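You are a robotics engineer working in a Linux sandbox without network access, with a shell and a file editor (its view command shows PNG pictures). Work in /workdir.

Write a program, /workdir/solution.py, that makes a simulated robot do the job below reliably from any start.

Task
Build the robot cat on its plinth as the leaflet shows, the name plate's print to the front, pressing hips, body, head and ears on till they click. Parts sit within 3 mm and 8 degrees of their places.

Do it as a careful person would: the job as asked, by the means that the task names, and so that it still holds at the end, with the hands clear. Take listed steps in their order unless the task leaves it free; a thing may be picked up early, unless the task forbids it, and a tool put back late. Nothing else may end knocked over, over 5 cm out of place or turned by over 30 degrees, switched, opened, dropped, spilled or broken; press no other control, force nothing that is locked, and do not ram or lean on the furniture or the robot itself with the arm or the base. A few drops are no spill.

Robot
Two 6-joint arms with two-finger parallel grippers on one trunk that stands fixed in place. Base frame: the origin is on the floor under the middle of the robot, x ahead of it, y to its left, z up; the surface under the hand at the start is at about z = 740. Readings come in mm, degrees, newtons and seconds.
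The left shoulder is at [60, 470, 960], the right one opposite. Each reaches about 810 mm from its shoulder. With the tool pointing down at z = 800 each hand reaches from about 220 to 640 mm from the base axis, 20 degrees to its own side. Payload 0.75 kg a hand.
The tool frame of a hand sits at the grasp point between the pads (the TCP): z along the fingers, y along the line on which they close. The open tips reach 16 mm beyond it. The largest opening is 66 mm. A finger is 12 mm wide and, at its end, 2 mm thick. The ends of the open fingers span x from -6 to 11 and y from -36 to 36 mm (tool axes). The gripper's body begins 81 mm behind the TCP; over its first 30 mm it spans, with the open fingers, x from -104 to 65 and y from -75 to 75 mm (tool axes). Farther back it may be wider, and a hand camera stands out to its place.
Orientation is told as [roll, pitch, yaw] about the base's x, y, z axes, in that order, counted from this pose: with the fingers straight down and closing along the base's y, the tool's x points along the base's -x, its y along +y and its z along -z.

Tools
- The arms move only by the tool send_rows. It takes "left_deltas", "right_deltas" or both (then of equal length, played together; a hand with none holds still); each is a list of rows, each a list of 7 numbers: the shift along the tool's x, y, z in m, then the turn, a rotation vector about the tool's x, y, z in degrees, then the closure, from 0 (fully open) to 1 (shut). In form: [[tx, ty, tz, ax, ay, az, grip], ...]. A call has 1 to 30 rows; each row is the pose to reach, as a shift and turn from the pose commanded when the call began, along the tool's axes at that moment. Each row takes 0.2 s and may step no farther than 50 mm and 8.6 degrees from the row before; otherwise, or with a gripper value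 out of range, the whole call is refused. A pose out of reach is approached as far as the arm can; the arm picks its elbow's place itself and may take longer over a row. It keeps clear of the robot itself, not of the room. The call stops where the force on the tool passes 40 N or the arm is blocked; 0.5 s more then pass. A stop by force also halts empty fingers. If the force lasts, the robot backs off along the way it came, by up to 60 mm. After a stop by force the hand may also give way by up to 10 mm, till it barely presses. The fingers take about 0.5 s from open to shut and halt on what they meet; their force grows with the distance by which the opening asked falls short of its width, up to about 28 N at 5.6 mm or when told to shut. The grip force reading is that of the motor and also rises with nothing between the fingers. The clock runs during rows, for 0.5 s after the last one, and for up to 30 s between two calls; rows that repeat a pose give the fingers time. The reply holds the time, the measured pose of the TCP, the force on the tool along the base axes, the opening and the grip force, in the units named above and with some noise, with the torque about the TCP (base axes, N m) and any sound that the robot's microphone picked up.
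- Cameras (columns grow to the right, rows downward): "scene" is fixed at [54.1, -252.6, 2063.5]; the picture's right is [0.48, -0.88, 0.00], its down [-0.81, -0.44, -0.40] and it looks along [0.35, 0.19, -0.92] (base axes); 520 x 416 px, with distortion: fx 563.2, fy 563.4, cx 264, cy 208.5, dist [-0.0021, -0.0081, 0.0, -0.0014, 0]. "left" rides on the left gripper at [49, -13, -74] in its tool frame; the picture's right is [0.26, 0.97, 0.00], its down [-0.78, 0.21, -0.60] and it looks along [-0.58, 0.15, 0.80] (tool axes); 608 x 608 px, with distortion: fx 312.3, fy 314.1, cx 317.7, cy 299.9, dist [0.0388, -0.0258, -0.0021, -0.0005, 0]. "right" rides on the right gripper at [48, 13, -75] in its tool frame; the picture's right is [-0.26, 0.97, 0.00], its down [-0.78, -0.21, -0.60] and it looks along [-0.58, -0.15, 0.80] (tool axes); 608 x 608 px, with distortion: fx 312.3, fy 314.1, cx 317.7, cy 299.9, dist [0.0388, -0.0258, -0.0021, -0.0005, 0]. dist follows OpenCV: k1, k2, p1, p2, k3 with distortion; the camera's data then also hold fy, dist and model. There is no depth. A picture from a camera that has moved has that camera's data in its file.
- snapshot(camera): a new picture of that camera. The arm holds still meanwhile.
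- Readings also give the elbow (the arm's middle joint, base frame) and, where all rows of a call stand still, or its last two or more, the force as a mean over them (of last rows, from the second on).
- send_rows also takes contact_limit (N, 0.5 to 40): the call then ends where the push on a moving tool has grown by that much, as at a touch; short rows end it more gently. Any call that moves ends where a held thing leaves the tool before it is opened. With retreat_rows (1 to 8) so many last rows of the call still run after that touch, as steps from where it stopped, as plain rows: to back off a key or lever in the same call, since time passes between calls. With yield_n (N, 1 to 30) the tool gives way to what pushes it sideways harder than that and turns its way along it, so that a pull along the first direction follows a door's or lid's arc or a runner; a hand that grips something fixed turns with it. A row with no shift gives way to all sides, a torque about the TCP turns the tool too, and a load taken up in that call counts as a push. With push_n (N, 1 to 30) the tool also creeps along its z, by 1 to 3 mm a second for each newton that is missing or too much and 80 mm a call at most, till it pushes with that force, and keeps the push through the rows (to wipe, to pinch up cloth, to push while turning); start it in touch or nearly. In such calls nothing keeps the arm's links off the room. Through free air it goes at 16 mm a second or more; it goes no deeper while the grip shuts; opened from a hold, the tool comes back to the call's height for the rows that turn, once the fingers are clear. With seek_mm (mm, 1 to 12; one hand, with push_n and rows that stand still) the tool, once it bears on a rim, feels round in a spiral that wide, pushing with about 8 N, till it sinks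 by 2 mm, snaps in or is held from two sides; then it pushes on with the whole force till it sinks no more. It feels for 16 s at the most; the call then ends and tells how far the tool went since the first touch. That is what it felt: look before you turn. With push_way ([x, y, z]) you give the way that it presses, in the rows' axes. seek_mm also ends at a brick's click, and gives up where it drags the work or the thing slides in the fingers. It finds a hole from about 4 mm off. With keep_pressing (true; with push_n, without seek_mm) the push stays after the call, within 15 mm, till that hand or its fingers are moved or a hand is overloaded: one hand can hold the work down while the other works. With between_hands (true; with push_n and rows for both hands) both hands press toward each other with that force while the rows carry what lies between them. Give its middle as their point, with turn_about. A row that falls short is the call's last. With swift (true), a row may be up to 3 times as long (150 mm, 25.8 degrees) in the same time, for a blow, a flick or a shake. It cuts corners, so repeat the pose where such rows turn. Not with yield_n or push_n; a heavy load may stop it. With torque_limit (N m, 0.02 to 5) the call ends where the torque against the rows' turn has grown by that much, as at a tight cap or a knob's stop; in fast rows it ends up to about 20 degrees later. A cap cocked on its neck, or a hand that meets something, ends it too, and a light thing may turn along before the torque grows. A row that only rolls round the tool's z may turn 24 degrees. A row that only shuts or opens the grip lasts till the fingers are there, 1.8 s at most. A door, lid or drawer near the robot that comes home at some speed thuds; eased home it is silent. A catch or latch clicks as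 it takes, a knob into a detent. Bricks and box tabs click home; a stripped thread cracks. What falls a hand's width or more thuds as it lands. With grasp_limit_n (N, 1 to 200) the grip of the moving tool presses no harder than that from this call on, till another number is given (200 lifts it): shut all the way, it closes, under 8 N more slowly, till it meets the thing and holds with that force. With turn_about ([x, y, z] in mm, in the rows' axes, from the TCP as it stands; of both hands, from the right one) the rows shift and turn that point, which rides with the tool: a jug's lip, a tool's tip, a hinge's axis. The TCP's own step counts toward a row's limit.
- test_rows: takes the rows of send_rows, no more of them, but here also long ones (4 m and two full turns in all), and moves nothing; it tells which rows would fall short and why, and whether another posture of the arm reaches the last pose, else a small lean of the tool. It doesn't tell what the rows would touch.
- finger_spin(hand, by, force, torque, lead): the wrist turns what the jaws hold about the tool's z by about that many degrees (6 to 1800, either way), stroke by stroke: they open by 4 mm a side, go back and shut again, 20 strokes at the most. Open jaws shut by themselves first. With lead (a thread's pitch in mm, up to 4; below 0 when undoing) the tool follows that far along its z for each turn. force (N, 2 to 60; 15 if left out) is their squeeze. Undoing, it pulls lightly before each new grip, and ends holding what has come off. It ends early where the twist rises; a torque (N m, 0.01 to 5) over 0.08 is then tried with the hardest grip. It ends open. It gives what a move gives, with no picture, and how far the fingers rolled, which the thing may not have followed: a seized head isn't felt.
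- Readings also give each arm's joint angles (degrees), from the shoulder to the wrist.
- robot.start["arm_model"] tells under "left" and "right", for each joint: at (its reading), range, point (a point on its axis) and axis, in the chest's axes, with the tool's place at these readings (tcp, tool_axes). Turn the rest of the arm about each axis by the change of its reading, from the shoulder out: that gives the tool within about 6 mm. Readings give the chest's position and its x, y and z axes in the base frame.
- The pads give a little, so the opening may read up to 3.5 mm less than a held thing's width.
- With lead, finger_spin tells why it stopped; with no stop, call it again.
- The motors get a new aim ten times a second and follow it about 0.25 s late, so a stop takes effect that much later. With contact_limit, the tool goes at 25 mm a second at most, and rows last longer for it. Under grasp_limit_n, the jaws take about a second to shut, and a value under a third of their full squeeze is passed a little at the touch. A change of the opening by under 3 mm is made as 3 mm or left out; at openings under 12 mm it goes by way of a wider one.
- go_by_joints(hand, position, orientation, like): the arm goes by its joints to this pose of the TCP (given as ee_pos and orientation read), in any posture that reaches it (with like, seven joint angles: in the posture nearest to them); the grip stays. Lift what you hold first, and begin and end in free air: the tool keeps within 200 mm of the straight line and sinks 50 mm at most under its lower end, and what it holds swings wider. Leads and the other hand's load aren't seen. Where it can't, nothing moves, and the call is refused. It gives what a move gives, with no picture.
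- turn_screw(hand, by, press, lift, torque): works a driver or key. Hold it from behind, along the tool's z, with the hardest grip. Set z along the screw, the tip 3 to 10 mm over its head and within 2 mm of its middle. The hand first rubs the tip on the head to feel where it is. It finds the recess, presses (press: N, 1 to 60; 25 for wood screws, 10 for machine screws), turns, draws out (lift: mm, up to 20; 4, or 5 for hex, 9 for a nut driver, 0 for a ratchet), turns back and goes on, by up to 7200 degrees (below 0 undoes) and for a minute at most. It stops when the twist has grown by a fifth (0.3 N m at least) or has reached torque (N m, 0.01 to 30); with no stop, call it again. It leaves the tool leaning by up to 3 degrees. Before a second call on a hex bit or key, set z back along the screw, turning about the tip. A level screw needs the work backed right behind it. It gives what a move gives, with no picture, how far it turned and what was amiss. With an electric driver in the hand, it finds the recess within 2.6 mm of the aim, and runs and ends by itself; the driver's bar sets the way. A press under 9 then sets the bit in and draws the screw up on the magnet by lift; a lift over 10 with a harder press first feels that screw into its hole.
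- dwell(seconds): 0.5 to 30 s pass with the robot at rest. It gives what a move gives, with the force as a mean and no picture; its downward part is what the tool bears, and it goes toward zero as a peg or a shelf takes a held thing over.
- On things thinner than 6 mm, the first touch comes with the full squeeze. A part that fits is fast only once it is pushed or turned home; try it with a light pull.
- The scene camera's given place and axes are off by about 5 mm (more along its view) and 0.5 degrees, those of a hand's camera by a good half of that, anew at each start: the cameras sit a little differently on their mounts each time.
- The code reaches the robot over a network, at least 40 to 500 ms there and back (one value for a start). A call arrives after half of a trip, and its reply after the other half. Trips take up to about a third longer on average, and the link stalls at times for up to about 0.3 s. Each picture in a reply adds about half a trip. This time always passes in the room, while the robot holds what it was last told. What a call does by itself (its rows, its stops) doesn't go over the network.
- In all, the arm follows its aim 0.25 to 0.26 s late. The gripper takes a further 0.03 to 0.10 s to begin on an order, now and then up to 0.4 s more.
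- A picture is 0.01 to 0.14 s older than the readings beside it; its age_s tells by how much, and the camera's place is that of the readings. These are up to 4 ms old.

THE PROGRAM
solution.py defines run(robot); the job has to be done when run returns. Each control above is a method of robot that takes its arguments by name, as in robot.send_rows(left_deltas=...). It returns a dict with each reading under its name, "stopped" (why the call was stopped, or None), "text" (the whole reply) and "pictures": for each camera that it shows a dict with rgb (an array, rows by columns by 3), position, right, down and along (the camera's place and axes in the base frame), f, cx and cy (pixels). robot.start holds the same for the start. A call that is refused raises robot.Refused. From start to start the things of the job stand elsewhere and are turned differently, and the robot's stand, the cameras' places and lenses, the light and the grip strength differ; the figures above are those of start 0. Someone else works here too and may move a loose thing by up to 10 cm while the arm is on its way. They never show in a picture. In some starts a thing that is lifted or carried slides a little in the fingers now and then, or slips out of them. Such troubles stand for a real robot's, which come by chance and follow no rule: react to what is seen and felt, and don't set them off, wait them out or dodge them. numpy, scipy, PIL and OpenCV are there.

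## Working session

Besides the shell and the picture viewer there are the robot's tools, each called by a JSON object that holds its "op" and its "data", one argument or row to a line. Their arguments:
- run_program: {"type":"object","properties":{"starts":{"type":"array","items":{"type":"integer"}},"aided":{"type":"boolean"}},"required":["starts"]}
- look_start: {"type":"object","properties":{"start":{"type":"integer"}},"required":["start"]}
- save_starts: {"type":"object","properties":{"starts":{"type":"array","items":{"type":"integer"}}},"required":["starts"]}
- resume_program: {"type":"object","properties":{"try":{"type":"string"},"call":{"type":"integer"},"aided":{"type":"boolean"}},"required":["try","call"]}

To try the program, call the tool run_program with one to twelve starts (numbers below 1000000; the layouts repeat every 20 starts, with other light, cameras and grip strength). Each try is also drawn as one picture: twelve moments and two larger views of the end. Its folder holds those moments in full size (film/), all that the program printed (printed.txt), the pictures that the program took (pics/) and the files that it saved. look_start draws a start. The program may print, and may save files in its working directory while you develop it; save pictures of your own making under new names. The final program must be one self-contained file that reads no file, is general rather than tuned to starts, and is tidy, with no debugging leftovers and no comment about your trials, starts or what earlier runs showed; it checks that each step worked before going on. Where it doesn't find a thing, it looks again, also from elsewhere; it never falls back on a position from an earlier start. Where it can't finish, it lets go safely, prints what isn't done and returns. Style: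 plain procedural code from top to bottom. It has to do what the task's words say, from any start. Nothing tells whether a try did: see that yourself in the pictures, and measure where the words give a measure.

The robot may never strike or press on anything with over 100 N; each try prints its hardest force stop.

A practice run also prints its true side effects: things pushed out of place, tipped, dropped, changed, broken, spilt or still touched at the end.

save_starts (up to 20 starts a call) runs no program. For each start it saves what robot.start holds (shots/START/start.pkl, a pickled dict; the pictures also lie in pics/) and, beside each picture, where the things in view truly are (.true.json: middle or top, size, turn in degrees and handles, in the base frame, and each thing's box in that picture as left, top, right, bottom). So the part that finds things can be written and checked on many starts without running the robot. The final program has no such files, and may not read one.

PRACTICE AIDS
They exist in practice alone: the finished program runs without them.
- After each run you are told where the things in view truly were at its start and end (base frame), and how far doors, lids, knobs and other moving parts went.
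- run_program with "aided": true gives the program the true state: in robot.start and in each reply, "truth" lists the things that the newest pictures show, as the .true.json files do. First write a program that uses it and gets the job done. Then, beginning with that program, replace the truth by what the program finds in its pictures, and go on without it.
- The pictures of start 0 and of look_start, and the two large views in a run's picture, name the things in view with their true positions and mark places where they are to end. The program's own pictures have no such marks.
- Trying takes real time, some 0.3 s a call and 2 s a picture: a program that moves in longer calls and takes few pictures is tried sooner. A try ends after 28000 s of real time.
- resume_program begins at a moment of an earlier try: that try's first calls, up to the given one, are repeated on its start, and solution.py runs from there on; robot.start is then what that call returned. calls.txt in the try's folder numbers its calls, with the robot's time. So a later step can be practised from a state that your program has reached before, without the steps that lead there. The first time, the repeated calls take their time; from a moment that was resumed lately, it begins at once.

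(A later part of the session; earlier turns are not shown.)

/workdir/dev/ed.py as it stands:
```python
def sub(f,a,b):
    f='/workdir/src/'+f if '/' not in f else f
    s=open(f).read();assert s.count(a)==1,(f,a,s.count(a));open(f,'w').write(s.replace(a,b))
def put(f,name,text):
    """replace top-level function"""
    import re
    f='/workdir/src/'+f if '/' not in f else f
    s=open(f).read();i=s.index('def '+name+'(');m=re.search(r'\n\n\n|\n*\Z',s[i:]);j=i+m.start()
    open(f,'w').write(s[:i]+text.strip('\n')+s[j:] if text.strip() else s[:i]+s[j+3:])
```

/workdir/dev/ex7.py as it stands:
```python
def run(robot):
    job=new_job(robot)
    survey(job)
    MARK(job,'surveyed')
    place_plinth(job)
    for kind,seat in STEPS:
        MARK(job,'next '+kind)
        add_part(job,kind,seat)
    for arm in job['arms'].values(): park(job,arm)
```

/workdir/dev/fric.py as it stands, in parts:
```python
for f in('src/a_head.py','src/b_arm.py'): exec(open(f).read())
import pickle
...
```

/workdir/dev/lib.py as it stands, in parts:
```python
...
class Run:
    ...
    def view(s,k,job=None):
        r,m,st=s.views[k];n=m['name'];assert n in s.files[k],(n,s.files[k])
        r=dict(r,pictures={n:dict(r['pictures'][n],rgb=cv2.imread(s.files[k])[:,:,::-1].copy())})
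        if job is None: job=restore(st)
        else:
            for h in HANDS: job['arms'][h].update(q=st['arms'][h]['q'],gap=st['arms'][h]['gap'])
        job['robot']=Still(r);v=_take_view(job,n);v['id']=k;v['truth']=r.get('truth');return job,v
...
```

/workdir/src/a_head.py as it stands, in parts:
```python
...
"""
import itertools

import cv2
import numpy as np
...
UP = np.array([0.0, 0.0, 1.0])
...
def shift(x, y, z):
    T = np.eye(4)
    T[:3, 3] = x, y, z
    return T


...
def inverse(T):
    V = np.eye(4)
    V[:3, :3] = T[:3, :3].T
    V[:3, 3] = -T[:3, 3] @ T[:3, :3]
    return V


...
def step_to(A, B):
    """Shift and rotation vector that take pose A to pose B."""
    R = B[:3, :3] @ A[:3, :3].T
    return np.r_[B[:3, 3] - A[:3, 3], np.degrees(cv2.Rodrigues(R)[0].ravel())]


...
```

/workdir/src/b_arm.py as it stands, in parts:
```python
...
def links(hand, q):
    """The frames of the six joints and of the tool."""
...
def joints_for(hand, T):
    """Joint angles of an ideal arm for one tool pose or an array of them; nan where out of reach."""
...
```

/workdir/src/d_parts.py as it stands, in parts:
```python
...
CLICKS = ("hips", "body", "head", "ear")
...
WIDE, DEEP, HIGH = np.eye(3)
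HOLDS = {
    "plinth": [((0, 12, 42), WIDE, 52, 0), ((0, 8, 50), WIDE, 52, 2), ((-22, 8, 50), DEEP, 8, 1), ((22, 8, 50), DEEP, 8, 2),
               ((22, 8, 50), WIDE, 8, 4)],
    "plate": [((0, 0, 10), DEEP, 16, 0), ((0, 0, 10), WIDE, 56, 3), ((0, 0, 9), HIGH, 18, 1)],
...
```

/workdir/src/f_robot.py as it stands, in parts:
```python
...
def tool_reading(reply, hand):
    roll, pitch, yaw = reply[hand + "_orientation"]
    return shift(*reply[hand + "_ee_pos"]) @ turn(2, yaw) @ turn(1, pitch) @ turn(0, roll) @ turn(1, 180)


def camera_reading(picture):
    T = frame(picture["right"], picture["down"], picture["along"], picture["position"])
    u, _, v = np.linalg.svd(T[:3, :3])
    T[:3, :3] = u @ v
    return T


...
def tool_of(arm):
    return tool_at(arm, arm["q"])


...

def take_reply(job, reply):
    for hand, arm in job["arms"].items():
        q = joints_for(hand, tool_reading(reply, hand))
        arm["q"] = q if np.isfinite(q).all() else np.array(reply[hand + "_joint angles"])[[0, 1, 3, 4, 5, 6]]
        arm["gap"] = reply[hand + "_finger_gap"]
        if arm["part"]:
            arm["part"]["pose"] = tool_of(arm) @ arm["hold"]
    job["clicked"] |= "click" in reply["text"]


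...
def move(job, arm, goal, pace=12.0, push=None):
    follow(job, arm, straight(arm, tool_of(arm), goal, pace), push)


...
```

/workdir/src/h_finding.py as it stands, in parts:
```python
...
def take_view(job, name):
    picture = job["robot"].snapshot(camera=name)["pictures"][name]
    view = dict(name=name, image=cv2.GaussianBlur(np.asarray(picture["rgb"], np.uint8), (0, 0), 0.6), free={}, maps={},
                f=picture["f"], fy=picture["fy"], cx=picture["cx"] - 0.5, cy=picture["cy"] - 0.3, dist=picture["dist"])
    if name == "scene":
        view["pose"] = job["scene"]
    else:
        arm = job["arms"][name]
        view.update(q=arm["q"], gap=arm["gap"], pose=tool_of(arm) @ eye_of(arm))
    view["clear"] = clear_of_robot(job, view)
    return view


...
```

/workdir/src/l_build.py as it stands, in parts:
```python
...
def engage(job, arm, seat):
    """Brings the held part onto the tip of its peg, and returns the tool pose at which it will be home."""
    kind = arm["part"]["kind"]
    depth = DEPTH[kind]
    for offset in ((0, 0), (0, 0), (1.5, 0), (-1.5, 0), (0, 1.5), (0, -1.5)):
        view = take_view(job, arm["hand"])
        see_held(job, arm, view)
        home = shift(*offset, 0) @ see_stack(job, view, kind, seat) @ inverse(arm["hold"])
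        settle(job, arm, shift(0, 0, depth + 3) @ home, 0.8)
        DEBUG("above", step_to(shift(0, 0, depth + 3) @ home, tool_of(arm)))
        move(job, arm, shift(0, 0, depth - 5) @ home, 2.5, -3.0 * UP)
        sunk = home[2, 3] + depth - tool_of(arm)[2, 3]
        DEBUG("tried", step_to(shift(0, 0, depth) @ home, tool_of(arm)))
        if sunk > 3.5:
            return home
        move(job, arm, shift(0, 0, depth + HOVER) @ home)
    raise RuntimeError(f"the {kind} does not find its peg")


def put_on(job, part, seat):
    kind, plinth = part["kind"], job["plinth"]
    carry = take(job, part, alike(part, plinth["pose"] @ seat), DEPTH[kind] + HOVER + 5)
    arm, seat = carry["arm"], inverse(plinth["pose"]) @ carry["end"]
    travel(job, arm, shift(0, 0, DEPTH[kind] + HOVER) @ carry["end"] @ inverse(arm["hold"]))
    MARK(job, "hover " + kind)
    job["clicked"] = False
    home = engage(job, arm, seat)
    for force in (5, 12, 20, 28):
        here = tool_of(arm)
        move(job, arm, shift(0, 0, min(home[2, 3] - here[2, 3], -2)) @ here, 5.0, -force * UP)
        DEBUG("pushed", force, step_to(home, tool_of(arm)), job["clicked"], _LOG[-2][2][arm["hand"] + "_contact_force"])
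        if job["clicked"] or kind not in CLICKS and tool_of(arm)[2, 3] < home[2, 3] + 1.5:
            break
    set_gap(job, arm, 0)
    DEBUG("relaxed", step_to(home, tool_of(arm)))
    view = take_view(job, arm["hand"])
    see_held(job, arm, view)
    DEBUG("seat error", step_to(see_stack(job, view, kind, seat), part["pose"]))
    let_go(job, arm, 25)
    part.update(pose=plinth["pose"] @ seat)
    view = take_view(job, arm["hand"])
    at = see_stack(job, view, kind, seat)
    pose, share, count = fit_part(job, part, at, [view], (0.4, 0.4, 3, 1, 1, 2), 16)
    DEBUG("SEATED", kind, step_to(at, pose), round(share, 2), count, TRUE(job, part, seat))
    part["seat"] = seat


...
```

```bash
cd /workdir && sed -n '/MARK surveyed/,/Traceback/p' runs/009_start4/out.txt | grep -v -e 'at grasp' -e shut | cut -c1-200; for s in 9 16; do echo; sed -n '/MARK surveyed/,/Traceback/p' runs/009_start$s/out.txt | grep -e tried -e pushed -e slid -e STROKE -e 'lying plinth' -e 'lying hips' -e '!' -e SEATED| cut -c1-200; done
```

```text
  83.5 == MARK surveyed call 37 pic 16 cpu 11
  83.5 TAKE boot left 36.0 [0, 0] 0.3 True
  94.7 lying boot [ 0.08  0.47 -0.03] 0.97 150.0 pic 16
 102.2 held boot [-1.59 -0.23 -4.07  0.39 -0.85 -0.41] 0.98 177.0 gap 34.8 pic 17
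 106.6 held boot [-0.    0.01  0.01 -0.03  0.1  -0.02] 0.97 176.0 gap 34.8 pic 18
 110.4 set down [-0.16  0.    0.03 -0.04  0.1   0.11]
 115.4 lying boot [0.   0.1  0.18] 0.97 153.0 pic 19
 115.4 STROKE [-190.69   60.25  -20.52] 2.2781476666720852
 124.1 lying plinth [ 0.48 -0.01  0.03] 0.94 418.0 pic 20
 133.3 slid [ 10.1  -14.17  -6.99  -0.63   0.16  -1.36] 52.1
 138.3 lying plinth [ 7.31  0.91 -0.75] 0.92 459.0 pic 21
 138.3 STROKE [-134.21   49.41  -10.87] 1.245723897834587
 140.9 lying plinth [-0.03 -0.27 -0.21] 0.93 414.0 pic 22
 149.3 slid [  9.   -11.4   -6.6   -1.05  -0.29  -1.29] 52.1
 154.3 lying plinth [ 5.59  0.31 -0.49] 0.9 427.0 pic 23
 154.3 STROKE [-74.    32.21  -3.57] 0.6758462308418889
 156.9 lying plinth [-0.7   0.1  -0.11] 0.92 392.0 pic 24
 166.5 slid [ 6.6  -8.57 -7.28 -0.98 -0.23 -0.65] 52.0
 171.6 lying plinth [ 6.24  0.01 -0.51] 0.86 410.0 pic 25
 171.6 STROKE [-17.23  10.21   0.7 ] 0.7316428254252296
 173.8 lying plinth [-0.24  0.02  0.12] 0.91 391.0 pic 26
 179.6 slid [ 8.26 -3.97 -0.22 -0.11 -0.41 -0.43] 51.7
 184.7 lying plinth [ 0.09 -0.52 -0.01] 0.91 386.0 pic 27
 184.7 == MARK next plate call 94 pic 28 cpu 14
 184.7 TAKE plate left 16.0 [0, 0] 0.7 True
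 192.0 lying plate [ 0.13 -0.05  0.21] 0.96 106.0 pic 28
 199.3 held plate [-0.11 -0.22  0.51  0.2  -0.34 -0.32] 0.99 111.0 gap 15.1 pic 29
 203.5 == MARK hover plate call 103 pic 30 cpu 14
 203.5 held plate [ 0.   -0.05 -0.07  0.41 -0.05 -0.03] 0.96 110.0 gap 15.1 pic 30
 203.5 stack [ 0.94  0.67 -0.16  0.05  0.09  0.14] 1.0 225.0 pic 30
 209.9 above [ 0.95 -0.16  1.12 -0.04 -0.21 -0.03]
 211.8 tried [-0.56  0.33 -7.55 -0.12 -0.02 -0.07]
 213.1 pushed 5 [-0.64  0.25 -0.44 -0.12 -0.02 -0.16] False [-2.1, 1.8, 9.8]
 214.6 relaxed [-0.43  0.25 -0.53 -0.22 -0.02 -0.25]
 214.6 held plate [-0.21  0.13  0.27 -0.12 -0.4   0.08] 1.0 73.0 gap 15.1 pic 31
 214.6 stack [ 0.    0.08 -0.49 -0.04  0.04  0.06] 0.98 178.0 pic 31
 214.6 seat error [-0.29 -0.12 -0.48 -0.53 -0.09 -0.4 ]
 219.8 stack [-0.11  0.31 -1.43  0.13  0.17 -0.07] 0.99 254.0 pic 32
 219.8 SEATED plate [ 0.12 -0.01 -0.9  -0.45  0.18 -0.3 ] 1.0 85.0 TRUE [-0. -0.  0.] yaw 0 tilt 0 plinth [394.0, 0.0] -90.0
 219.8 == MARK next boot call 117 pic 33 cpu 14
 219.8 TAKE boot left 52.0 [0, 0] 4.8 True
 224.6 lying boot [-0.5  -0.23 -0.21] 0.97 162.0 pic 33
 230.8 held boot [ 0.92 -0.06 -0.04  0.01  0.1  -0.11] 0.99 175.0 gap 51.4 pic 34
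 234.9 == MARK hover boot call 124 pic 35 cpu 15
 234.9 held boot [ 0.15  0.05 -0.11 -0.37  0.1  -0.02] 1.0 173.0 gap 51.4 pic 35
 234.9 stack [ 0.34 -1.21  1.61 -0.26 -0.16 -0.01] 0.95 311.0 pic 35
 236.8 above [ 0.2   0.11  0.82 -0.14 -0.14 -0.  ]
 238.7 tried [-0.45  1.1  -9.89  0.39  0.22 -0.05]
 241.9 pushed 5 [-1.35  2.73 -1.87  0.63  0.25 -0.01] False [-3.4, 4.6, 9.4]
 243.4 relaxed [-0.75  2.63 -1.58  0.63  0.15 -0.02]
 243.4 held boot [-0.11 -0.06 -0.17  0.1  -0.64 -0.06] 0.95 146.0 gap 51.4 pic 36
 243.4 stack [-1.19  2.24 -0.17  0.01  0.13  0.37] 0.93 596.0 pic 36
 243.4 seat error [ 0.32  0.52  0.39 -0.29 -0.04 -0.32]
 248.7 stack [ 0.14 -0.14 -1.09  0.    0.03 -0.1 ] 0.89 557.0 pic 37
 248.7 SEATED boot [ 0.24  0.5   0.44 -0.46 -0.06 -0.4 ] 0.97 164.0 TRUE [-0.  1.  0.] yaw 0 tilt 0 plinth [393.0, 1.0] -90.0
 248.7 == MARK next boot call 134 pic 38 cpu 15
 248.7 TAKE boot right 52.0 [0, 0] 4.2 True
 256.4 lying boot [-0.55 -0.26 -0.05] 0.99 167.0 pic 38
 263.7 held boot [-0.42 -0.93  0.31  0.35 -0.34  0.14] 0.99 184.0 gap 51.4 pic 39
 267.1 == MARK hover boot call 143 pic 40 cpu 15
 267.1 held boot [ 0.04  0.07 -0.07 -0.17  0.06  0.03] 0.99 184.0 gap 51.4 pic 40
 267.1 stack [-0.47  0.65 -0.3  -0.66  0.2  -0.07] 0.98 297.0 pic 40
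 273.8 above [-1.06 -0.16  0.9  -0.15  0.    0.13]
 275.5 tried [ -0.98  -0.55 -11.76  -0.26   0.08   0.08]
 278.7 pushed 5 [-1.33 -1.29  0.15 -0.52  0.17  0.05] False [-7.4, -10.4, 12.9]
 280.1 relaxed [-1.25 -1.59  0.64 -0.63  0.18 -0.04]
 280.1 held boot [-0.12 -0.03 -0.17  0.17 -1.02  0.12] 0.98 154.0 gap 51.4 pic 41
 280.1 stack [-1.51 -1.68 -0.64 -0.   -0.01 -0.32] 0.92 624.0 pic 41
 280.1 seat error [ 0.22 -0.02  1.18 -0.26  0.23  0.16]
 285.6 stack [ 0.07  0.03 -0.93  0.03 -0.1  -0.11] 0.93 619.0 pic 42
 285.6 SEATED boot [ 0.03 -0.19  0.4   0.3   0.08  0.41] 0.99 166.0 TRUE [ 0. -0.  0.] yaw 0 tilt 0 plinth [392.0, 0.0] -90.0
 285.6 == MARK next leg call 157 pic 43 cpu 15
 285.6 TAKE leg left 25.0 [0, 0] 0.2 True
 295.9 lying leg [-0.09 -0.21  1.39] 0.97 111.0 pic 43
 304.8 held leg [ 1.03 -0.14 -0.01  0.08  0.17 -0.29] 0.95 124.0 gap 23.7 pic 44
 308.2 == MARK hover leg call 167 pic 45 cpu 18
 308.2 held leg [ 0.12 -0.04 -0.13 -0.01 -0.16 -0.36] 0.99 123.0 gap 23.5 pic 45
 308.2 stack [ 0.64 -0.29 -0.27 -0.2   0.17  0.  ] 0.93 434.0 pic 45
 310.1 above [-0.18  0.41  0.7  -0.02 -0.17 -0.11]
 311.9 tried [-0.43  1.29 -8.7   0.21  0.02  0.04]
 314.4 pushed 5 [-1.59  2.44  0.39  0.51 -0.03 -0.12] False [-0.7, -0.3, 12.9]
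 315.9 relaxed [-1.39  2.44  0.39  0.51 -0.03 -0.13]
 315.9 held leg [-0.13  0.01 -0.15  0.07 -0.54 -0.1 ] 0.89 94.0 gap 23.3 pic 46
 315.9 stack [-0.81  1.26 -0.34 -0.06  0.1   0.5 ] 0.9 573.0 pic 46
 315.9 seat error [-0.48  1.05  0.62 -0.07 -0.29 -0.53]
 321.2 stack [ 0.16  0.19 -0.65 -0.02  0.   -0.05] 0.96 558.0 pic 47
 321.2 SEATED leg [-0.28  1.01  0.12 -0.48 -0.74  0.37] 0.88 102.0 TRUE [ 0.   -1.41 26.  ] yaw -97 tilt 0 plinth [392.0, 1.0] -90.0
 321.2 == MARK next leg call 177 pic 48 cpu 18
 321.2 TAKE leg right 25.0 [0, 0] 0.1 True
 331.0 lying leg [-0.76 -0.22  1.1 ] 0.97 119.0 pic 48
 338.5 held leg [-0.4  -0.77  0.34 -0.09 -0.61  0.52] 0.94 130.0 gap 23.8 pic 49
 342.1 == MARK hover leg call 186 pic 50 cpu 20
 342.1 held leg [ 0.01  0.02 -0.03 -0.    0.05  0.42] 0.88 129.0 gap 23.8 pic 50
 342.1 stack [-0.45 -0.01 -0.42 -0.06  0.19  0.13] 0.97 476.0 pic 50
 347.6 above [-0.05  0.59 -0.1  -0.07 -0.06  0.04]
 349.3 tried [ -0.83  -0.26 -11.81  -0.54   0.31   0.05]
 351.6 pushed 5 [-0.98 -0.95  0.02 -0.58  0.26 -0.12] False [9.6, 13.0, 16.7]
 353.1 relaxed [-0.88 -1.05  0.12 -0.58  0.26 -0.12]
 353.1 held leg [ 0.18  0.03  0.22 -0.25 -0.52  0.26] 0.89 71.0 gap 23.8 pic 51
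 353.1 stack [-0.38 -0.32 -0.75  0.04  0.01 -0.13] 0.83 677.0 pic 51
 353.1 seat error [-0.61 -0.84  0.28 -0.11  0.4  -0.26]
 358.5 stack [-0.08 -0.27 -1.13 -0.01  0.04  0.01] 0.88 685.0 pic 52
 358.5 SEATED leg [-0.54 -0.78  0.19  0.44 -0.74 -0.18] 0.95 100.0 TRUE [ 0.87 -0.5  26.  ] yaw 60 tilt 0 plinth [391.0, 1.0] -90.0
 358.5 == MARK next hips call 199 pic 53 cpu 20
 358.5 TAKE hips left 24.0 [40, 40] 9.6 True
 368.6 lying hips [-0.36  0.37 -0.13] 0.93 282.0 pic 53
 375.9 held hips [-2.8  -0.18 -0.53  0.21 -0.88  0.02] 0.91 308.0 gap 22.9 pic 54
 380.1 == MARK hover hips call 208 pic 55 cpu 22
 380.1 held hips [ 0.25  0.03  0.   -0.11  0.8  -0.03] 0.93 305.0 gap 22.9 pic 55
 380.1 stack [ 0.45  0.38 -0.   -0.11  0.04 -0.  ] 0.62 315.0 pic 55
 387.2 above [-0.07 -0.34 -1.74  0.11  0.04 -0.16]
 388.9 tried [ -0.41   0.2  -11.62   0.2    0.03  -0.04]
 390.2 pushed 5 [-0.09 -0.05  1.05  0.03 -0.35  0.05] False [0.9, -0.7, 11.7]
 391.5    ! send_rows None ['heard: snap']
 391.5 pushed 12 [-0.16 -0.24 -0.12  0.15 -0.96 -0.01] False [2.4, -7.7, 22.6]
 392.9 pushed 20 [-0.24 -0.28 -0.26  0.19 -1.36 -0.13] False [-1.0, -3.6, 32.2]
 394.9    ! send_rows stopped in row 4 (left hand): the force on the tool passed its limit at 48 N (the readings are from after the stop); the commanded pose is now the measured one ['stops so far: 1,
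 394.9 Traceback (most recent call last):

 141.2 STROKE [-192.39   78.22   32.65] 4.18892905317519
 149.8 lying plinth [-1.23 -1.51 -0.38] 0.68 357.0 pic 24
 160.9 slid [ 6.4  -7.8  -1.36 -0.18 -0.5  -1.01] 8.1
 165.8 lying plinth [ 0.2  -0.16 -0.05] 0.79 414.0 pic 25
 165.8 STROKE [-124.48   53.55   21.03] 2.7984277277337926
 171.7 lying plinth [-1.08 -1.26  0.59] 0.72 493.0 pic 26
 178.2 slid [ 10.56 -11.54  -5.95  -0.69  -0.29  -1.21] 52.1
 183.2 lying plinth [ 6.7  -0.01 -1.26] 0.77 498.0 pic 27
 183.2 STROKE [-67.33  31.4   11.13] 0.7973199257273664
 192.0 lying plinth [-0.06 -0.23 -0.3 ] 0.86 402.0 pic 28
 203.3 slid [ 9.7  -9.6  -8.49 -1.23 -0.33 -0.92] 52.1
 208.2 lying plinth [ 6.69  1.3  -1.85] 0.62 432.0 pic 29
 231.6 tried [-0.91  0.13 -9.3   0.29  0.32 -0.11]
 232.9 pushed 5 [-0.71 -0.08 -0.59  0.18  0.22 -0.12] False [-5.9, 11.6, 12.1]
 239.9 SEATED plate [-0.23 -0.18 -0.48 -0.27  0.66  0.07] 0.98 136.0 TRUE [0.68 0.99 0.  ] yaw 0 tilt 0 plinth [402.0, -7.0] -92.0
 257.8 tried [ -0.34   0.68 -10.29   0.28   0.19  -0.05]
 261.1 pushed 5 [-0.68  1.43 -0.06  0.45  0.11 -0.  ] False [-6.6, 9.0, 12.4]
 268.1 SEATED boot [-0.17  0.55  0.41 -0.55  0.06 -0.26] 0.99 169.0 TRUE [ 0.08 -0.77  0.  ] yaw 0 tilt 0 plinth [402.0, -6.0] -92.0
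 295.0 tried [ -0.53  -0.56 -10.11  -0.03   0.05   0.  ]
 298.2 pushed 5 [-1.26 -1.68  0.09  0.    0.09  0.08] False [5.4, 6.0, 14.2]
 304.6 SEATED boot [-0.28 -0.49  0.46  0.34 -0.11  0.27] 0.99 171.0 TRUE [ 1.09 -0.2   0.  ] yaw 1 tilt 0 plinth [401.0, -7.0] -92.0
 330.0 tried [ -1.13  -0.68 -12.    -0.55   0.35  -0.02]
 332.3 pushed 5 [-1.12 -1.09 -0.31 -0.62  0.43 -0.03] False [3.8, 5.4, 13.9]
 338.8 SEATED leg [ 0.02 -0.4   0.19  0.32 -0.49 -0.41] 0.93 99.0 TRUE [-1.    0.27  0.  ] yaw -124 tilt 0 plinth [401.0, -8.0] -92.0
 359.1 tried [ -0.52  -0.9  -11.04  -0.34   0.03  -0.04]
 361.3 pushed 5 [-0.48 -1.83  0.07 -0.46  0.03  0.07] False [6.9, 8.2, 14.9]
 367.8 SEATED leg [ 0.45 -0.33  0.53  0.35 -0.23  0.08] 0.94 109.0 TRUE [-0.51 -0.63  0.  ] yaw 91 tilt 0 plinth [400.0, -9.0] -92.0
 376.8 lying hips [-0.82 -0.19 -0.05] 0.86 352.0 pic 55
 394.0 tried [ -0.56   0.79 -10.3    0.17  -0.12   0.05]
 395.3 pushed 5 [ 0.09  0.24  0.42  0.25 -0.52 -0.22] False [4.9, -11.8, 16.7]
 396.5    ! send_rows None ['heard: snap']
 396.5 pushed 12 [-0.04  0.3  -0.17  0.4  -0.92 -0.12] False [-6.4, 14.0, 20.6]
 398.0 pushed 20 [ 0.13  0.34 -0.34  0.64 -1.52  0.02] False [6.2, -9.4, 34.8]
 399.9    ! send_rows stopped in row 4 (left hand): the force on the tool passed its limit at 41 N (the readings are from after the stop); the commanded pose is now the measured one ['stops so far: 1,

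 109.8 STROKE [-144.55  106.44  -21.03] 0.40113263362626395
 118.0 lying plinth [ 0.57 -0.16  0.07] 0.93 379.0 pic 20
 125.5 slid [ 10.12 -13.33  -7.24  -1.25  -0.3   -1.04] 52.3
 130.2 lying plinth [4.93 1.44 0.04] 0.93 442.0 pic 21
 130.2 STROKE [-92.33  67.28 -11.63] 0.510842458125445
 131.8 lying plinth [-0.35 -0.41 -0.06] 0.95 382.0 pic 22
 138.3 slid [-1.58 -1.45 -3.4  -0.63  0.24  0.15] 51.9
 143.3 lying plinth [ 1.69 -0.29  0.05] 0.69 417.0 pic 23
 143.3 STROKE [-31.82  24.95  -4.19] 0.663671999388032
 145.3 lying plinth [1.13 0.73 0.45] 0.92 401.0 pic 24
 151.0 slid [ 11.32 -10.19  -3.07  -1.08  -0.66  -0.88] 52.3
 155.7 lying plinth [ 1.37  0.24 -0.16] 0.91 406.0 pic 25
 179.5 tried [-0.67  0.4  -8.93 -0.06  0.08  0.1 ]
 180.8 pushed 5 [-0.06 -0.31 -0.44 -0.26 -0.02  0.1 ] False [1.5, -2.7, 15.6]
 187.2 SEATED plate [-0.15 -0.4  -0.23 -0.22  0.34  0.39] 0.9 143.0 TRUE [-0.14 -0.01  0.  ] yaw 0 tilt 0 plinth [395.0, 1.0] -91.0
 208.2 tried [ -0.47   0.6  -10.05   0.36   0.12  -0.22]
 211.4 pushed 5 [-0.92  1.69  0.46  0.48  0.19 -0.32] False [5.2, -7.3, 15.4]
 217.8 SEATED boot [-0.05  0.02  0.58 -0.63  0.27 -0.8 ] 0.98 164.0 TRUE [ 0.04 -0.38  0.  ] yaw -1 tilt 0 plinth [394.0, 2.0] -91.0
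 239.4 tried [ -0.45  -0.47 -10.22  -0.33   0.17  -0.07]
 242.6 pushed 5 [-0.45 -0.45  0.49 -0.15  0.04 -0.08] False [2.0, 1.7, 13.2]
 248.9 SEATED boot [-0.23 -0.35  0.38  0.33 -0.   -0.12] 0.99 163.0 TRUE [ 0.05 -0.62  0.  ] yaw 0 tilt 0 plinth [394.0, 2.0] -91.0
 276.2 tried [-0.38  0.7  -9.36  0.24  0.   -0.1 ]
 278.4 pushed 5 [-0.21  1.44 -0.37  0.31 -0.1  -0.01] False [0.4, -0.5, 14.4]
 284.7 SEATED leg [ 0.26  0.66  0.22 -0.17  0.05 -0.13] 0.91 131.0 TRUE [ 0.61 -0.17  0.  ] yaw -152 tilt 0 plinth [393.0, 3.0] -91.0
 311.4 tried [-0.27 -0.73 -9.33 -0.17  0.15 -0.04]
 313.6 pushed 5 [-0.99 -2.11 -0.53 -0.32  0.36 -0.19] False [2.6, 1.3, 14.8]
 320.1 SEATED leg [ 0.6   0.02  0.15  0.22 -0.08  1.09] 0.86 135.0 TRUE [0.33 0.24 0.  ] yaw 2 tilt 0 plinth [392.0, 1.0] -91.0
 329.0 lying hips [-1.33  0.01  0.08] 0.91 315.0 pic 51
 335.1 slid [ 1.81  0.38 -0.24  0.13 -0.01  0.35] 25.4
 339.9 lying hips [-0.78 -0.73 -0.28] 0.77 309.0 pic 52
 342.6 lying hips [ 1.93 -0.74 -0.11] 0.85 360.0 pic 53
 357.0 tried [-0.13  0.37 -9.41  0.12 -0.03  0.08]
 358.2 pushed 5 [ 0.27  0.07  0.89  0.02 -0.14 -0.05] False [3.8, -8.2, 14.7]
 359.2 pushed 12 [ 0.49 -0.01  0.48  0.02 -0.44 -0.04] False [3.9, -8.2, 22.4]
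 360.2    ! send_rows None ['heard: snap']
 360.2 pushed 20 [ 0.4  -0.09 -0.43  0.01 -0.64 -0.14] False [5.1, -8.5, 29.3]
 361.3    ! send_rows stopped in row 1 (left hand): the force on the tool passed its limit at 48 N (the readings are from after the stop); the commanded pose is now the measured one ['stops so far: 1,
```

```bash
cd /workdir && cat > dev/t3.py <<'E'
exec(open('/workdir/dev/lib.py').read())
for n in ('009_start4','009_start9'):
    R=Run(n);D=[]
    for k,(r,m,st) in enumerate(R.views):
        h=m['name']
        if h=='scene': continue
        a=st['arms'][h];T=camera_reading(r['pictures'][h])@inverse(a['mount'])
        d=step_to(links(h,a['q'])[-1],T);D.append(d)
        if n.endswith('4') and (k in range(26,42) or k in(3,4,17)): print(k,d,r['pictures'][h].get('age_s'))
    print(np.abs(D).max(0),np.std(D,0))
print(r['pictures'][h]);print(r.keys())
E
python dev/t3.py
```

```text
3 [ 0.06  0.62 -0.26  0.06  0.03  0.02] 0.09
4 [ 0.06 -0.23 -0.07  0.05 -0.15 -0.27] 0.091
17 [-0.03  0.11 -0.06 -0.01 -0.03 -0.06] 0.084
26 [ 0.28 -0.09 -0.04  0.08  0.07 -0.03] 0.075
27 [-0.2   0.18  0.17  0.01 -0.02 -0.03] 0.094
28 [ 0.02  0.03 -0.12  0.13  0.04 -0.03] 0.093
29 [-0.16  0.04 -0.08  0.13  0.13 -0.03] 0.065
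30 [ 0.13  0.19 -0.12  0.15  0.07 -0.09] 0.091
31 [ 0.    0.12 -0.19  0.23  0.02 -0.09] 0.076
32 [ 0.26  0.1   1.    0.07 -0.04 -0.06] 0.083
33 [ 0.2   0.5  -0.71  0.3   0.07 -0.03] 0.087
34 [0.48 0.17 0.37 0.25 0.04 0.01] 0.092
35 [-0.09  0.73 -2.27  0.38  0.16 -0.02] 0.085
36 [-0.06  0.17 -0.22  0.19  0.   -0.09] 0.083
37 [-0.22  0.46  0.55  0.19  0.06 -0.01] 0.066
38 [ 0.08  0.37 -0.39  0.   -0.05  0.03] 0.086
39 [-0.08  0.    0.48 -0.03 -0.12 -0.05] 0.078
40 [-0.06 -0.28 -0.38  0.04 -0.1   0.1 ] 0.073
41 [-0.1   0.14  0.35  0.08 -0.19  0.  ] 0.08
[0.74 0.73 2.27 0.38 0.22 0.27] [0.28 0.26 0.46 0.1  0.08 0.07]
[0.96 1.   1.3  0.29 0.29 0.28] [0.32 0.31 0.37 0.07 0.07 0.06]
{'position': array([325.1, -16.6, 917.2]), 'right': array([-0.21,  0.97, -0.12]), 'down': array([0.4 , 0.2 , 0.89]), 'along': array([ 0.89,  0.14, -0.43]), 'f': 312.3, 'cx': 317.7, 'cy': 299.9, 'fy': 314.1, 'dist': array([ 0.04, -0.03, -0.  , -0.  ,  0.  ]), 'model': 'radial', 'age_s': 0.04}
dict_keys(['stopped', 'text', 'taken', 'truth', 'pictures'])
```

View /workdir/runs/009_start16/film.png

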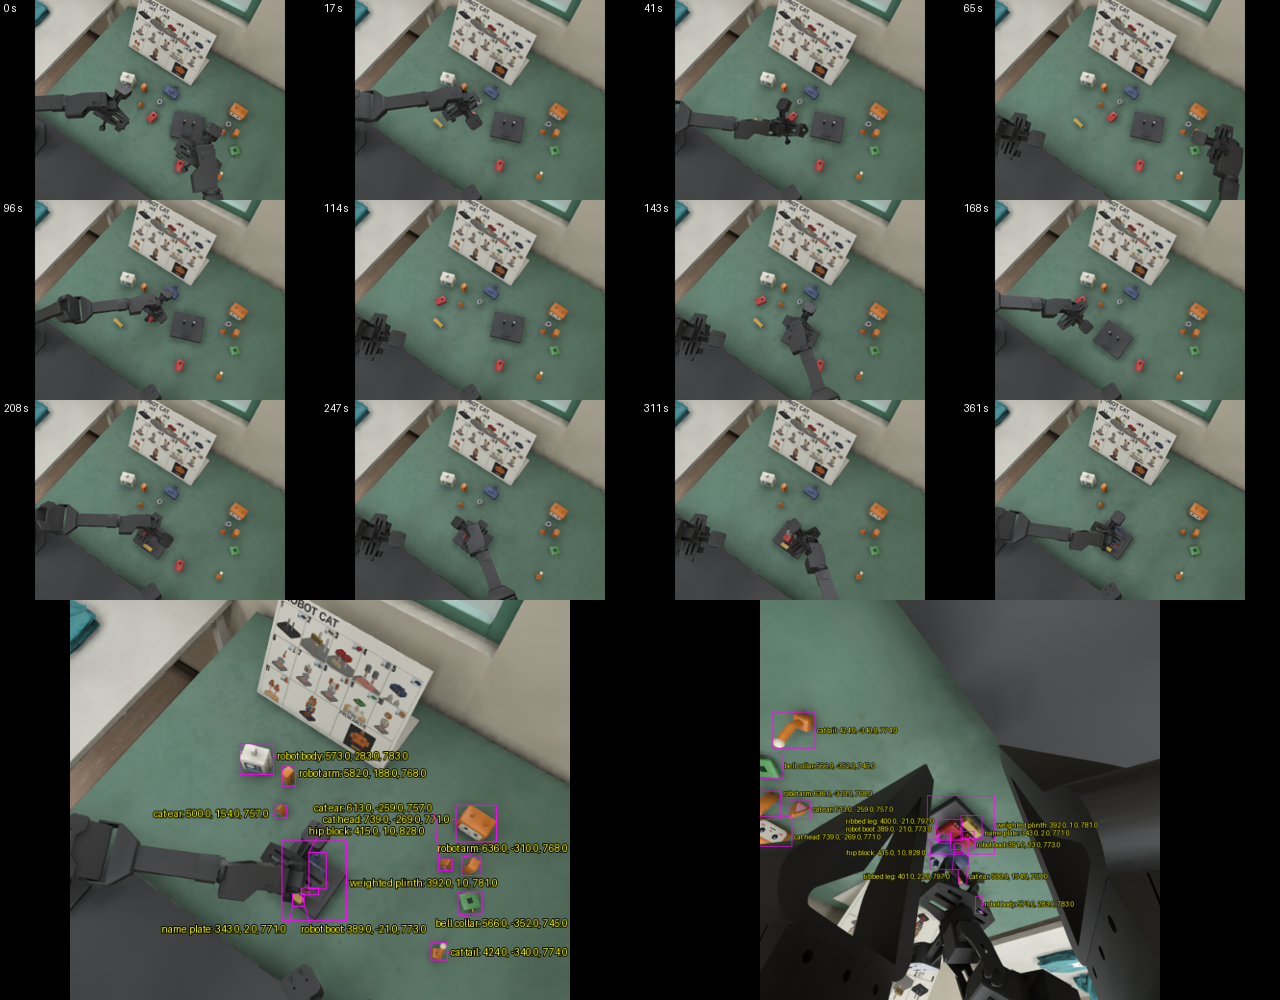

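```bash
cd /workdir && python - <<'E'
exec(open('/workdir/dev/ed.py').read())
sub('a_head.py','import itertools\n','import itertools\nimport time\n')
sub('f_robot.py','job["clicked"] |= "click" in reply["text"]','job["clicked"] |= "snap" in reply["text"] or "click" in reply["text"]')
sub('h_finding.py','''    picture = job["robot"].snapshot''','''    time.sleep(0.2)
    picture = job["robot"].snapshot''')
sub('h_finding.py','''        view.update(q=arm["q"], gap''','''        take_reading(arm, camera_reading(picture) @ inverse(arm["mount"]))
        view.update(q=arm["q"], gap''')
put('f_robot.py','take_reply','''
def take_reading(arm, tool):
    q = joints_for(arm["hand"], tool)
    if np.isfinite(q).all():
        arm["q"] = q
    if arm["part"]:
        arm["part"]["pose"] = tool_of(arm) @ arm["hold"]


def take_reply(job, reply):
    for hand, arm in job["arms"].items():
        arm.update(q=np.delete(reply[hand + "_joint angles"], 2), gap=reply[hand + "_finger_gap"])
        take_reading(arm, tool_reading(reply, hand))
    job["clicked"] |= "snap" in reply["text"] or "click" in reply["text"]
''')
sub('d_parts.py','''[((0, 12, 42), WIDE, 52, 0), ((0, 8, 50), WIDE, 52, 2), ((-22, 8, 50), DEEP, 8, 1), ((22, 8, 50), DEEP, 8, 2),
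               ((22, 8, 50), WIDE, 8, 4)]''','''[((-22, 8, 50), DEEP, 8, 0), ((22, 8, 50), DEEP, 8, 0), ((0, 12, 42), WIDE, 52, 1), ((0, 8, 50), WIDE, 52, 3)]''')
sub('l_build.py','move(job, arm, shift(0, 0, depth - 5) @ home, 2.5, -3.0 * UP)','move(job, arm, shift(0, 0, depth - 7) @ home, 2.5, -1.0 * UP)')
sub('l_build.py','''    for force in (5, 12, 20, 28):
        here = tool_of(arm)
        move(job, arm, shift(0, 0, min(home[2, 3] - here[2, 3], -2)) @ here, 5.0, -force * UP)
''','''    for force in (1, 6, 11, 15, 19, 22, 25):
        x, y, z = step_to(home, tool_of(arm))[:3]
        move(job, arm, shift(x, y, min(z - 2, 0)) @ home, np.clip(z / 5, 0.8, 5), -force * UP)
''')
sub('l_build.py','''        if job["clicked"] or kind not in CLICKS and''','''        if job["clicked"] or kind not in CLICKS and force > 1 and''')
E
python dev/build.py dev/ex7.py
```

```text
1546 lines
```

{"op": "run_program", "data": {
  "starts": [4,7,12,21,22,38],
  "aided": true
}}

```text
start 4: the program ran to its end; ended at 149 s after 65 calls; force stops 0; side effects: robot plinth is still touched; picture: runs/010_start4/film.png
truly, at the start (base frame, mm): weighted plinth middle [583.0, -60.0, 781.0], turned -69.0 degrees; robot boot middle [416.0, 15.0, 751.0], turned -86.0 degrees; ribbed leg middle [511.0, 104.0, 753.0], turned -89.0 degrees; robot arm middle [525.0, 150.0, 768.0], turned 88.0 degrees; robot boot middle [377.0, -181.0, 751.0], turned -125.0 degrees; ribbed leg middle [533.0, -208.0, 753.0], turned -82.0 degrees; robot arm middle [473.0, -237.0, 768.0], turned -65.0 degrees; cat tail middle [367.0, -382.0, 774.0], turned -51.0 degrees; bell collar middle [631.0, -383.0, 745.0], turned -96.0 degrees; name plate middle [370.0, 227.0, 749.0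], turned -62.0 degrees; hip block middle [671.0, 120.0, 758.0], turned -95.0 degrees; robot body middle [576.0, 260.0, 783.0], turned -60.0 degrees; cat head middle [672.0, -268.0, 771.0], turned -68.0 degrees; cat ear middle [395.0, 157.0, 757.0], turned -61.0 degrees; cat ear middle [510.0, -298.0, 757.0], turned -121.0 degrees
truly, at the end (base frame, mm): weighted plinth middle [536.0, -74.0, 786.0], turned 12.0 degrees; robot boot middle [445.0, 296.0, 751.0], turned -120.0 degrees; ribbed leg middle [511.0, 104.0, 753.0], turned -89.0 degrees; robot arm middle [525.0, 150.0, 768.0], turned 88.0 degrees; robot boot middle [377.0, -181.0, 751.0], turned -125.0 degrees; ribbed leg middle [533.0, -208.0, 753.0], turned -82.0 degrees; robot arm middle [473.0, -237.0, 768.0], turned -65.0 degrees; bell collar middle [631.0, -383.0, 745.0], turned -96.0 degrees; name plate middle [370.0, 227.0, 749.0], turned -62.0 degrees; hip block middle [671.0, 120.0, 758.0], turned -95.0 degrees; robot body middle [576.0, 260.0, 783.0], turned -60.0 degrees; cat head middle [672.0, -268.0, 771.0], turned -68.0 degrees; cat ear middle [395.0, 157.0, 757.0], turned -61.0 degrees; leaflet middle [840.0, 204.0, 873.0], turned -93.0 degrees
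^^^^^^^^^^^^^^^^^^^^^^^^^^^^^
  File "solution.py", line 1324, in slide
    grasp_part(job, part, pull)
    ~~~~~~~~~~^^^^^^^^^^^^^^^^^
  File "solution.py", line 1274, in grasp_part
    see_lying(job, arm, part)
    ~~~~~~~~~^^^^^^^^^^^^^^^^
  File "solution.py", line 1263, in see_lying
    raise RuntimeError(f"the {part['kind']} is not where it was")
RuntimeError: the plinth is not where it was

start 7: the program ran to its end; ended at 387 s after 254 calls; force stops 0; side effects: robot hips is still touched; picture: runs/010_start7/film.png
truly, at the start (base frame, mm): weighted plinth middle [581.0, -126.0, 781.0], turned -90.0 degrees; robot boot middle [384.0, -20.0, 751.0], turned -95.0 degrees; ribbed leg middle [473.0, 41.0, 753.0], turned -108.0 degrees; robot arm middle [518.0, 93.0, 768.0], turned 73.0 degrees; robot boot middle [429.0, -122.0, 751.0], turned -96.0 degrees; ribbed leg middle [483.0, -255.0, 753.0], turned -93.0 degrees; robot arm middle [519.0, -318.0, 768.0], turned -103.0 degrees; cat tail middle [442.0, -297.0, 774.0], turned -78.0 degrees; bell collar middle [606.0, -389.0, 745.0], turned -104.0 degrees; name plate middle [365.0, 158.0, 749.0], turned -88.0 degrees; hip block middle [637.0, 54.0, 758.0], turned -80.0 degrees; robot body middle [646.0, 280.0, 783.0], turned -99.0 degrees; cat head middle [640.0, -265.0, 771.0], turned -63.0 degrees; cat ear middle [563.0, 203.0, 757.0], turned -128.0 degrees; cat ear middle [356.0, -276.0, 757.0], turned -117.0 degrees
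truly, at the end (base frame, mm): weighted plinth middle [391.0, 0.0, 781.0], turned -91.0 degrees; robot boot middle [388.0, -22.0, 773.0], turned -91.0 degrees; ribbed leg middle [398.0, 22.0, 797.0], turned -105.0 degrees; robot arm middle [518.0, 93.0, 768.0], turned 73.0 degrees; robot boot middle [389.0, 22.0, 773.0], turned -91.0 degrees; ribbed leg middle [398.0, -22.0, 797.0], turned -76.0 degrees; robot arm middle [519.0, -318.0, 768.0], turned -103.0 degrees; cat tail middle [442.0, -297.0, 774.0], turned -78.0 degrees; bell collar middle [606.0, -389.0, 745.0], turned -104.0 degrees; name plate middle [341.0, 1.0, 771.0], turned -91.0 degrees; hip block middle [636.0, 59.0, 758.0], turned -58.0 degrees; robot body middle [646.0, 280.0, 783.0], turned -99.0 degrees; cat head middle [640.0, -265.0, 771.0], turned -63.0 degrees; cat ear middle [563.0, 203.0, 757.0], turned -128.0 degrees; cat ear middle [356.0, -276.0, 757.0], turned -117.0 degrees; leaflet middle [842.0, 176.0, 873.0], turned -97.0 degrees
ring_in_reach(job, part)
    ~~~~~~~~~~~~~~^^^^^^^^^^^
  File "solution.py", line 1350, in bring_in_reach
    return slide(job, part, pull)
  File "solution.py", line 1324, in slide
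    grasp_part(job, part, pull)
    ~~~~~~~~~~^^^^^^^^^^^^^^^^^
  File "solution.py", line 1283, in grasp_part
    raise RuntimeError(f"the fingers missed the {part['kind']}")
RuntimeError: the fingers missed the hips

start 12: the program ran to its end; ended at 345 s after 217 calls; force stops 0; side effects: none; picture: runs/010_start12/film.png
truly, at the start (base frame, mm): weighted plinth middle [620.0, -99.0, 781.0], turned -113.0 degrees; robot boot middle [413.0, 22.0, 751.0], turned -61.0 degrees; ribbed leg middle [530.0, 31.0, 753.0], turned -65.0 degrees; robot arm middle [440.0, 86.0, 768.0], turned 62.0 degrees; robot boot middle [455.0, -237.0, 751.0], turned -61.0 degrees; ribbed leg middle [456.0, -105.0, 753.0], turned -53.0 degrees; robot arm middle [520.0, -305.0, 768.0], turned -96.0 degrees; cat tail middle [438.0, -388.0, 774.0], turned -34.0 degrees; bell collar middle [657.0, -427.0, 745.0], turned -62.0 degrees; name plate middle [478.0, 212.0, 749.0], turned -112.0 degrees; hip block middle [663.0, 141.0, 758.0], turned -86.0 degrees; robot body middle [596.0, 260.0, 783.0], turned -96.0 degrees; cat head middle [663.0, -304.0, 771.0], turned -68.0 degrees; cat ear middle [427.0, 175.0, 757.0], turned -89.0 degrees; cat ear middle [389.0, -291.0, 757.0], turned -102.0 degrees
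truly, at the end (base frame, mm): weighted plinth middle [384.0, 0.0, 781.0], turned -89.0 degrees; robot boot middle [381.0, 22.0, 773.0], turned -89.0 degrees; ribbed leg middle [392.0, 22.0, 797.0], turned -72.0 degrees; robot arm middle [328.0, 182.0, 768.0], turned 121.0 degrees; robot boot middle [382.0, -21.0, 773.0], turned -89.0 degrees; ribbed leg middle [266.0, -73.0, 753.0], turned -35.0 degrees; robot arm middle [520.0, -305.0, 768.0], turned -96.0 degrees; cat tail middle [438.0, -388.0, 774.0], turned -34.0 degrees; bell collar middle [657.0, -427.0, 745.0], turned -62.0 degrees; name plate middle [334.0, 0.0, 771.0], turned -89.0 degrees; hip block middle [663.0, 141.0, 758.0], turned -86.0 degrees; robot body middle [596.0, 260.0, 783.0], turned -96.0 degrees; cat head middle [663.0, -304.0, 771.0], turned -68.0 degrees; cat ear middle [427.0, 175.0, 757.0], turned -89.0 degrees; cat ear middle [389.0, -291.0, 757.0], turned -102.0 degrees
   ~~~~~~~^^^^^^^^^^^^^^^^^^
  File "solution.py", line 1290, in pick_up
    grasp_part(job, part, carry)
    ~~~~~~~~~~^^^^^^^^^^^^^^^^^^
  File "solution.py", line 1274, in grasp_part
    see_lying(job, arm, part)
    ~~~~~~~~~^^^^^^^^^^^^^^^^
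  File "solution.py", line 1263, in see_lying
    raise RuntimeError(f"the {part['kind']} is not where it was")
RuntimeError: the leg is not where it was

start 21: the program ran to its end; ended at 215 s after 121 calls; force stops 0; side effects: robot plinth is still touched; picture: runs/010_start21/film.png
truly, at the start (base frame, mm): weighted plinth middle [615.0, -105.0, 781.0], turned -63.0 degrees; robot boot middle [465.0, -51.0, 751.0], turned -90.0 degrees; ribbed leg middle [564.0, 46.0, 753.0], turned -105.0 degrees; robot arm middle [465.0, 43.0, 768.0], turned 61.0 degrees; robot boot middle [498.0, -251.0, 751.0], turned -53.0 degrees; ribbed leg middle [608.0, -236.0, 753.0], turned -88.0 degrees; robot arm middle [584.0, -312.0, 768.0], turned -88.0 degrees; cat tail middle [423.0, -353.0, 774.0], turned -90.0 degrees; bell collar middle [687.0, -396.0, 745.0], turned -76.0 degrees; name plate middle [418.0, 238.0, 749.0], turned -122.0 degrees; hip block middle [694.0, 89.0, 758.0], turned -86.0 degrees; robot body middle [565.0, 234.0, 783.0], turned -75.0 degrees; cat head middle [684.0, -285.0, 771.0], turned -110.0 degrees; cat ear middle [340.0, 50.0, 757.0], turned -122.0 degrees; cat ear middle [440.0, -218.0, 757.0], turned -79.0 degrees
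truly, at the end (base frame, mm): weighted plinth middle [510.0, -89.0, 790.0], turned 9.0 degrees; ribbed leg middle [483.0, 325.0, 753.0], turned 89.0 degrees; robot arm middle [469.0, 164.0, 768.0], turned 150.0 degrees; robot boot middle [498.0, -251.0, 751.0], turned -53.0 degrees; ribbed leg middle [608.0, -236.0, 753.0], turned -88.0 degrees; robot arm middle [584.0, -312.0, 768.0], turned -88.0 degrees; cat tail middle [423.0, -353.0, 774.0], turned -90.0 degrees; bell collar middle [687.0, -396.0, 745.0], turned -76.0 degrees; name plate middle [418.0, 238.0, 749.0], turned -122.0 degrees; hip block middle [694.0, 89.0, 758.0], turned -86.0 degrees; robot body middle [565.0, 234.0, 783.0], turned -75.0 degrees; cat head middle [684.0, -285.0, 771.0], turned -110.0 degrees; cat ear middle [306.0, 182.0, 757.0], turned -59.0 degrees; cat ear middle [440.0, -218.0, 757.0], turned -79.0 degrees; leaflet middle [858.0, 153.0, 873.0], turned -89.0 degrees
^^^^^^^^^^^^^^^^^^^^^^^^^^^^^
  File "solution.py", line 1324, in slide
    grasp_part(job, part, pull)
    ~~~~~~~~~~^^^^^^^^^^^^^^^^^
  File "solution.py", line 1274, in grasp_part
    see_lying(job, arm, part)
    ~~~~~~~~~^^^^^^^^^^^^^^^^
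  File "solution.py", line 1263, in see_lying
    raise RuntimeError(f"the {part['kind']} is not where it was")
RuntimeError: the plinth is not where it was

start 22: the program ran to its end; ended at 723 s after 423 calls; force stops 1, the hardest at 40 N; side effects: robot ear is still touched; picture: runs/010_start22/film.png
truly, at the start (base frame, mm): weighted plinth middle [574.0, -42.0, 781.0], turned -94.0 degrees; robot boot middle [396.0, 69.0, 751.0], turned -102.0 degrees; ribbed leg middle [651.0, 67.0, 753.0], turned -107.0 degrees; robot arm middle [564.0, 168.0, 768.0], turned 66.0 degrees; robot boot middle [438.0, -133.0, 751.0], turned -82.0 degrees; ribbed leg middle [568.0, -177.0, 753.0], turned -56.0 degrees; robot arm middle [512.0, -262.0, 768.0], turned -71.0 degrees; cat tail middle [564.0, -290.0, 774.0], turned -41.0 degrees; bell collar middle [569.0, -373.0, 745.0], turned -92.0 degrees; name plate middle [423.0, 156.0, 749.0], turned -85.0 degrees; hip block middle [642.0, 161.0, 758.0], turned -86.0 degrees; robot body middle [643.0, 276.0, 783.0], turned -76.0 degrees; cat head middle [673.0, -257.0, 771.0], turned -130.0 degrees; cat ear middle [495.0, 207.0, 757.0], turned -103.0 degrees; cat ear middle [417.0, -289.0, 757.0], turned -86.0 degrees; leaflet middle [847.0, 195.0, 873.0], turned -95.0 degrees
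truly, at the end (base frame, mm): weighted plinth middle [387.0, -4.0, 781.0], turned -91.0 degrees; robot boot middle [385.0, 18.0, 773.0], turned -91.0 degrees; robot arm middle [396.0, 41.0, 862.0], turned 88.0 degrees; robot boot middle [385.0, -25.0, 773.0], turned -91.0 degrees; robot arm middle [395.0, -48.0, 862.0], turned -91.0 degrees; cat tail middle [438.0, -4.0, 852.0], turned -91.0 degrees; name plate middle [338.0, -3.0, 771.0], turned -91.0 degrees; hip block middle [410.0, -4.0, 828.0], turned -91.0 degrees; robot body middle [395.0, -4.0, 875.0], turned -91.0 degrees; cat head middle [395.0, -5.0, 936.0], turned -91.0 degrees; cat ear middle [395.0, 14.0, 976.0], turned -91.0 degrees; cat ear middle [395.0, -26.0, 975.0], turned -90.0 degrees
    try: _send(job,arm,commands)
         ~~~~~^^^^^^^^^^^^^^^^^^
  File "solution.py", line 665, in send
    raise RuntimeError(f"the {hand} arm was stopped: {reply['stopped'] or 'out of reach'}")
RuntimeError: the right arm was stopped: stopped in row 3 (right hand): the force on the tool passed its limit at 40 N (the readings are from after the stop); the commanded pose is now the measured one

start 38: the program ran to its end; ended at 180 s after 83 calls; force stops 0; side effects: robot plinth is still touched; picture: runs/010_start38/film.png
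truly, at the start (base frame, mm): weighted plinth middle [617.0, -66.0, 781.0], turned -82.0 degrees; robot boot middle [494.0, -41.0, 751.0], turned -67.0 degrees; ribbed leg middle [547.0, 89.0, 753.0], turned -86.0 degrees; robot arm middle [496.0, 86.0, 768.0], turned 57.0 degrees; robot boot middle [431.0, -240.0, 751.0], turned -53.0 degrees; ribbed leg middle [576.0, -251.0, 753.0], turned -77.0 degrees; robot arm middle [429.0, -174.0, 768.0], turned -115.0 degrees; cat tail middle [488.0, -372.0, 774.0], turned -83.0 degrees; bell collar middle [588.0, -360.0, 745.0], turned -104.0 degrees; name plate middle [367.0, 147.0, 749.0], turned -122.0 degrees; hip block middle [656.0, 100.0, 758.0], turned -89.0 degrees; robot body middle [598.0, 238.0, 783.0], turned -102.0 degrees; cat head middle [659.0, -258.0, 771.0], turned -101.0 degrees; cat ear middle [460.0, 143.0, 757.0], turned -81.0 degrees; cat ear middle [518.0, -230.0, 757.0], turned -74.0 degrees
truly, at the end (base frame, mm): weighted plinth middle [565.0, -80.0, 789.0], turned 4.0 degrees; robot boot middle [514.0, -471.0, 751.0], turned -90.0 degrees; ribbed leg middle [547.0, 89.0, 753.0], turned -86.0 degrees; robot arm middle [447.0, 248.0, 768.0], turned 149.0 degrees; robot boot middle [431.0, -240.0, 751.0], turned -53.0 degrees; robot arm middle [429.0, -174.0, 768.0], turned -115.0 degrees; cat tail middle [488.0, -372.0, 774.0], turned -83.0 degrees; bell collar middle [588.0, -360.0, 745.0], turned -104.0 degrees; name plate middle [367.0, 147.0, 749.0], turned -122.0 degrees; hip block middle [656.0, 100.0, 758.0], turned -89.0 degrees; robot body middle [598.0, 238.0, 783.0], turned -102.0 degrees; cat head middle [659.0, -258.0, 771.0], turned -101.0 degrees; cat ear middle [460.0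, 143.0, 757.0], turned -81.0 degrees; cat ear middle [518.0, -230.0, 757.0], turned -74.0 degrees; leaflet middle [842.0, 177.0, 873.0], turned -86.0 degrees
^^^^^^^^^^^^^^^^^^^^^^^^^^^^^
  File "solution.py", line 1324, in slide
    grasp_part(job, part, pull)
    ~~~~~~~~~~^^^^^^^^^^^^^^^^^
  File "solution.py", line 1274, in grasp_part
    see_lying(job, arm, part)
    ~~~~~~~~~^^^^^^^^^^^^^^^^
  File "solution.py", line 1263, in see_lying
    raise RuntimeError(f"the {part['kind']} is not where it was")
RuntimeError: the plinth is not where it was
```

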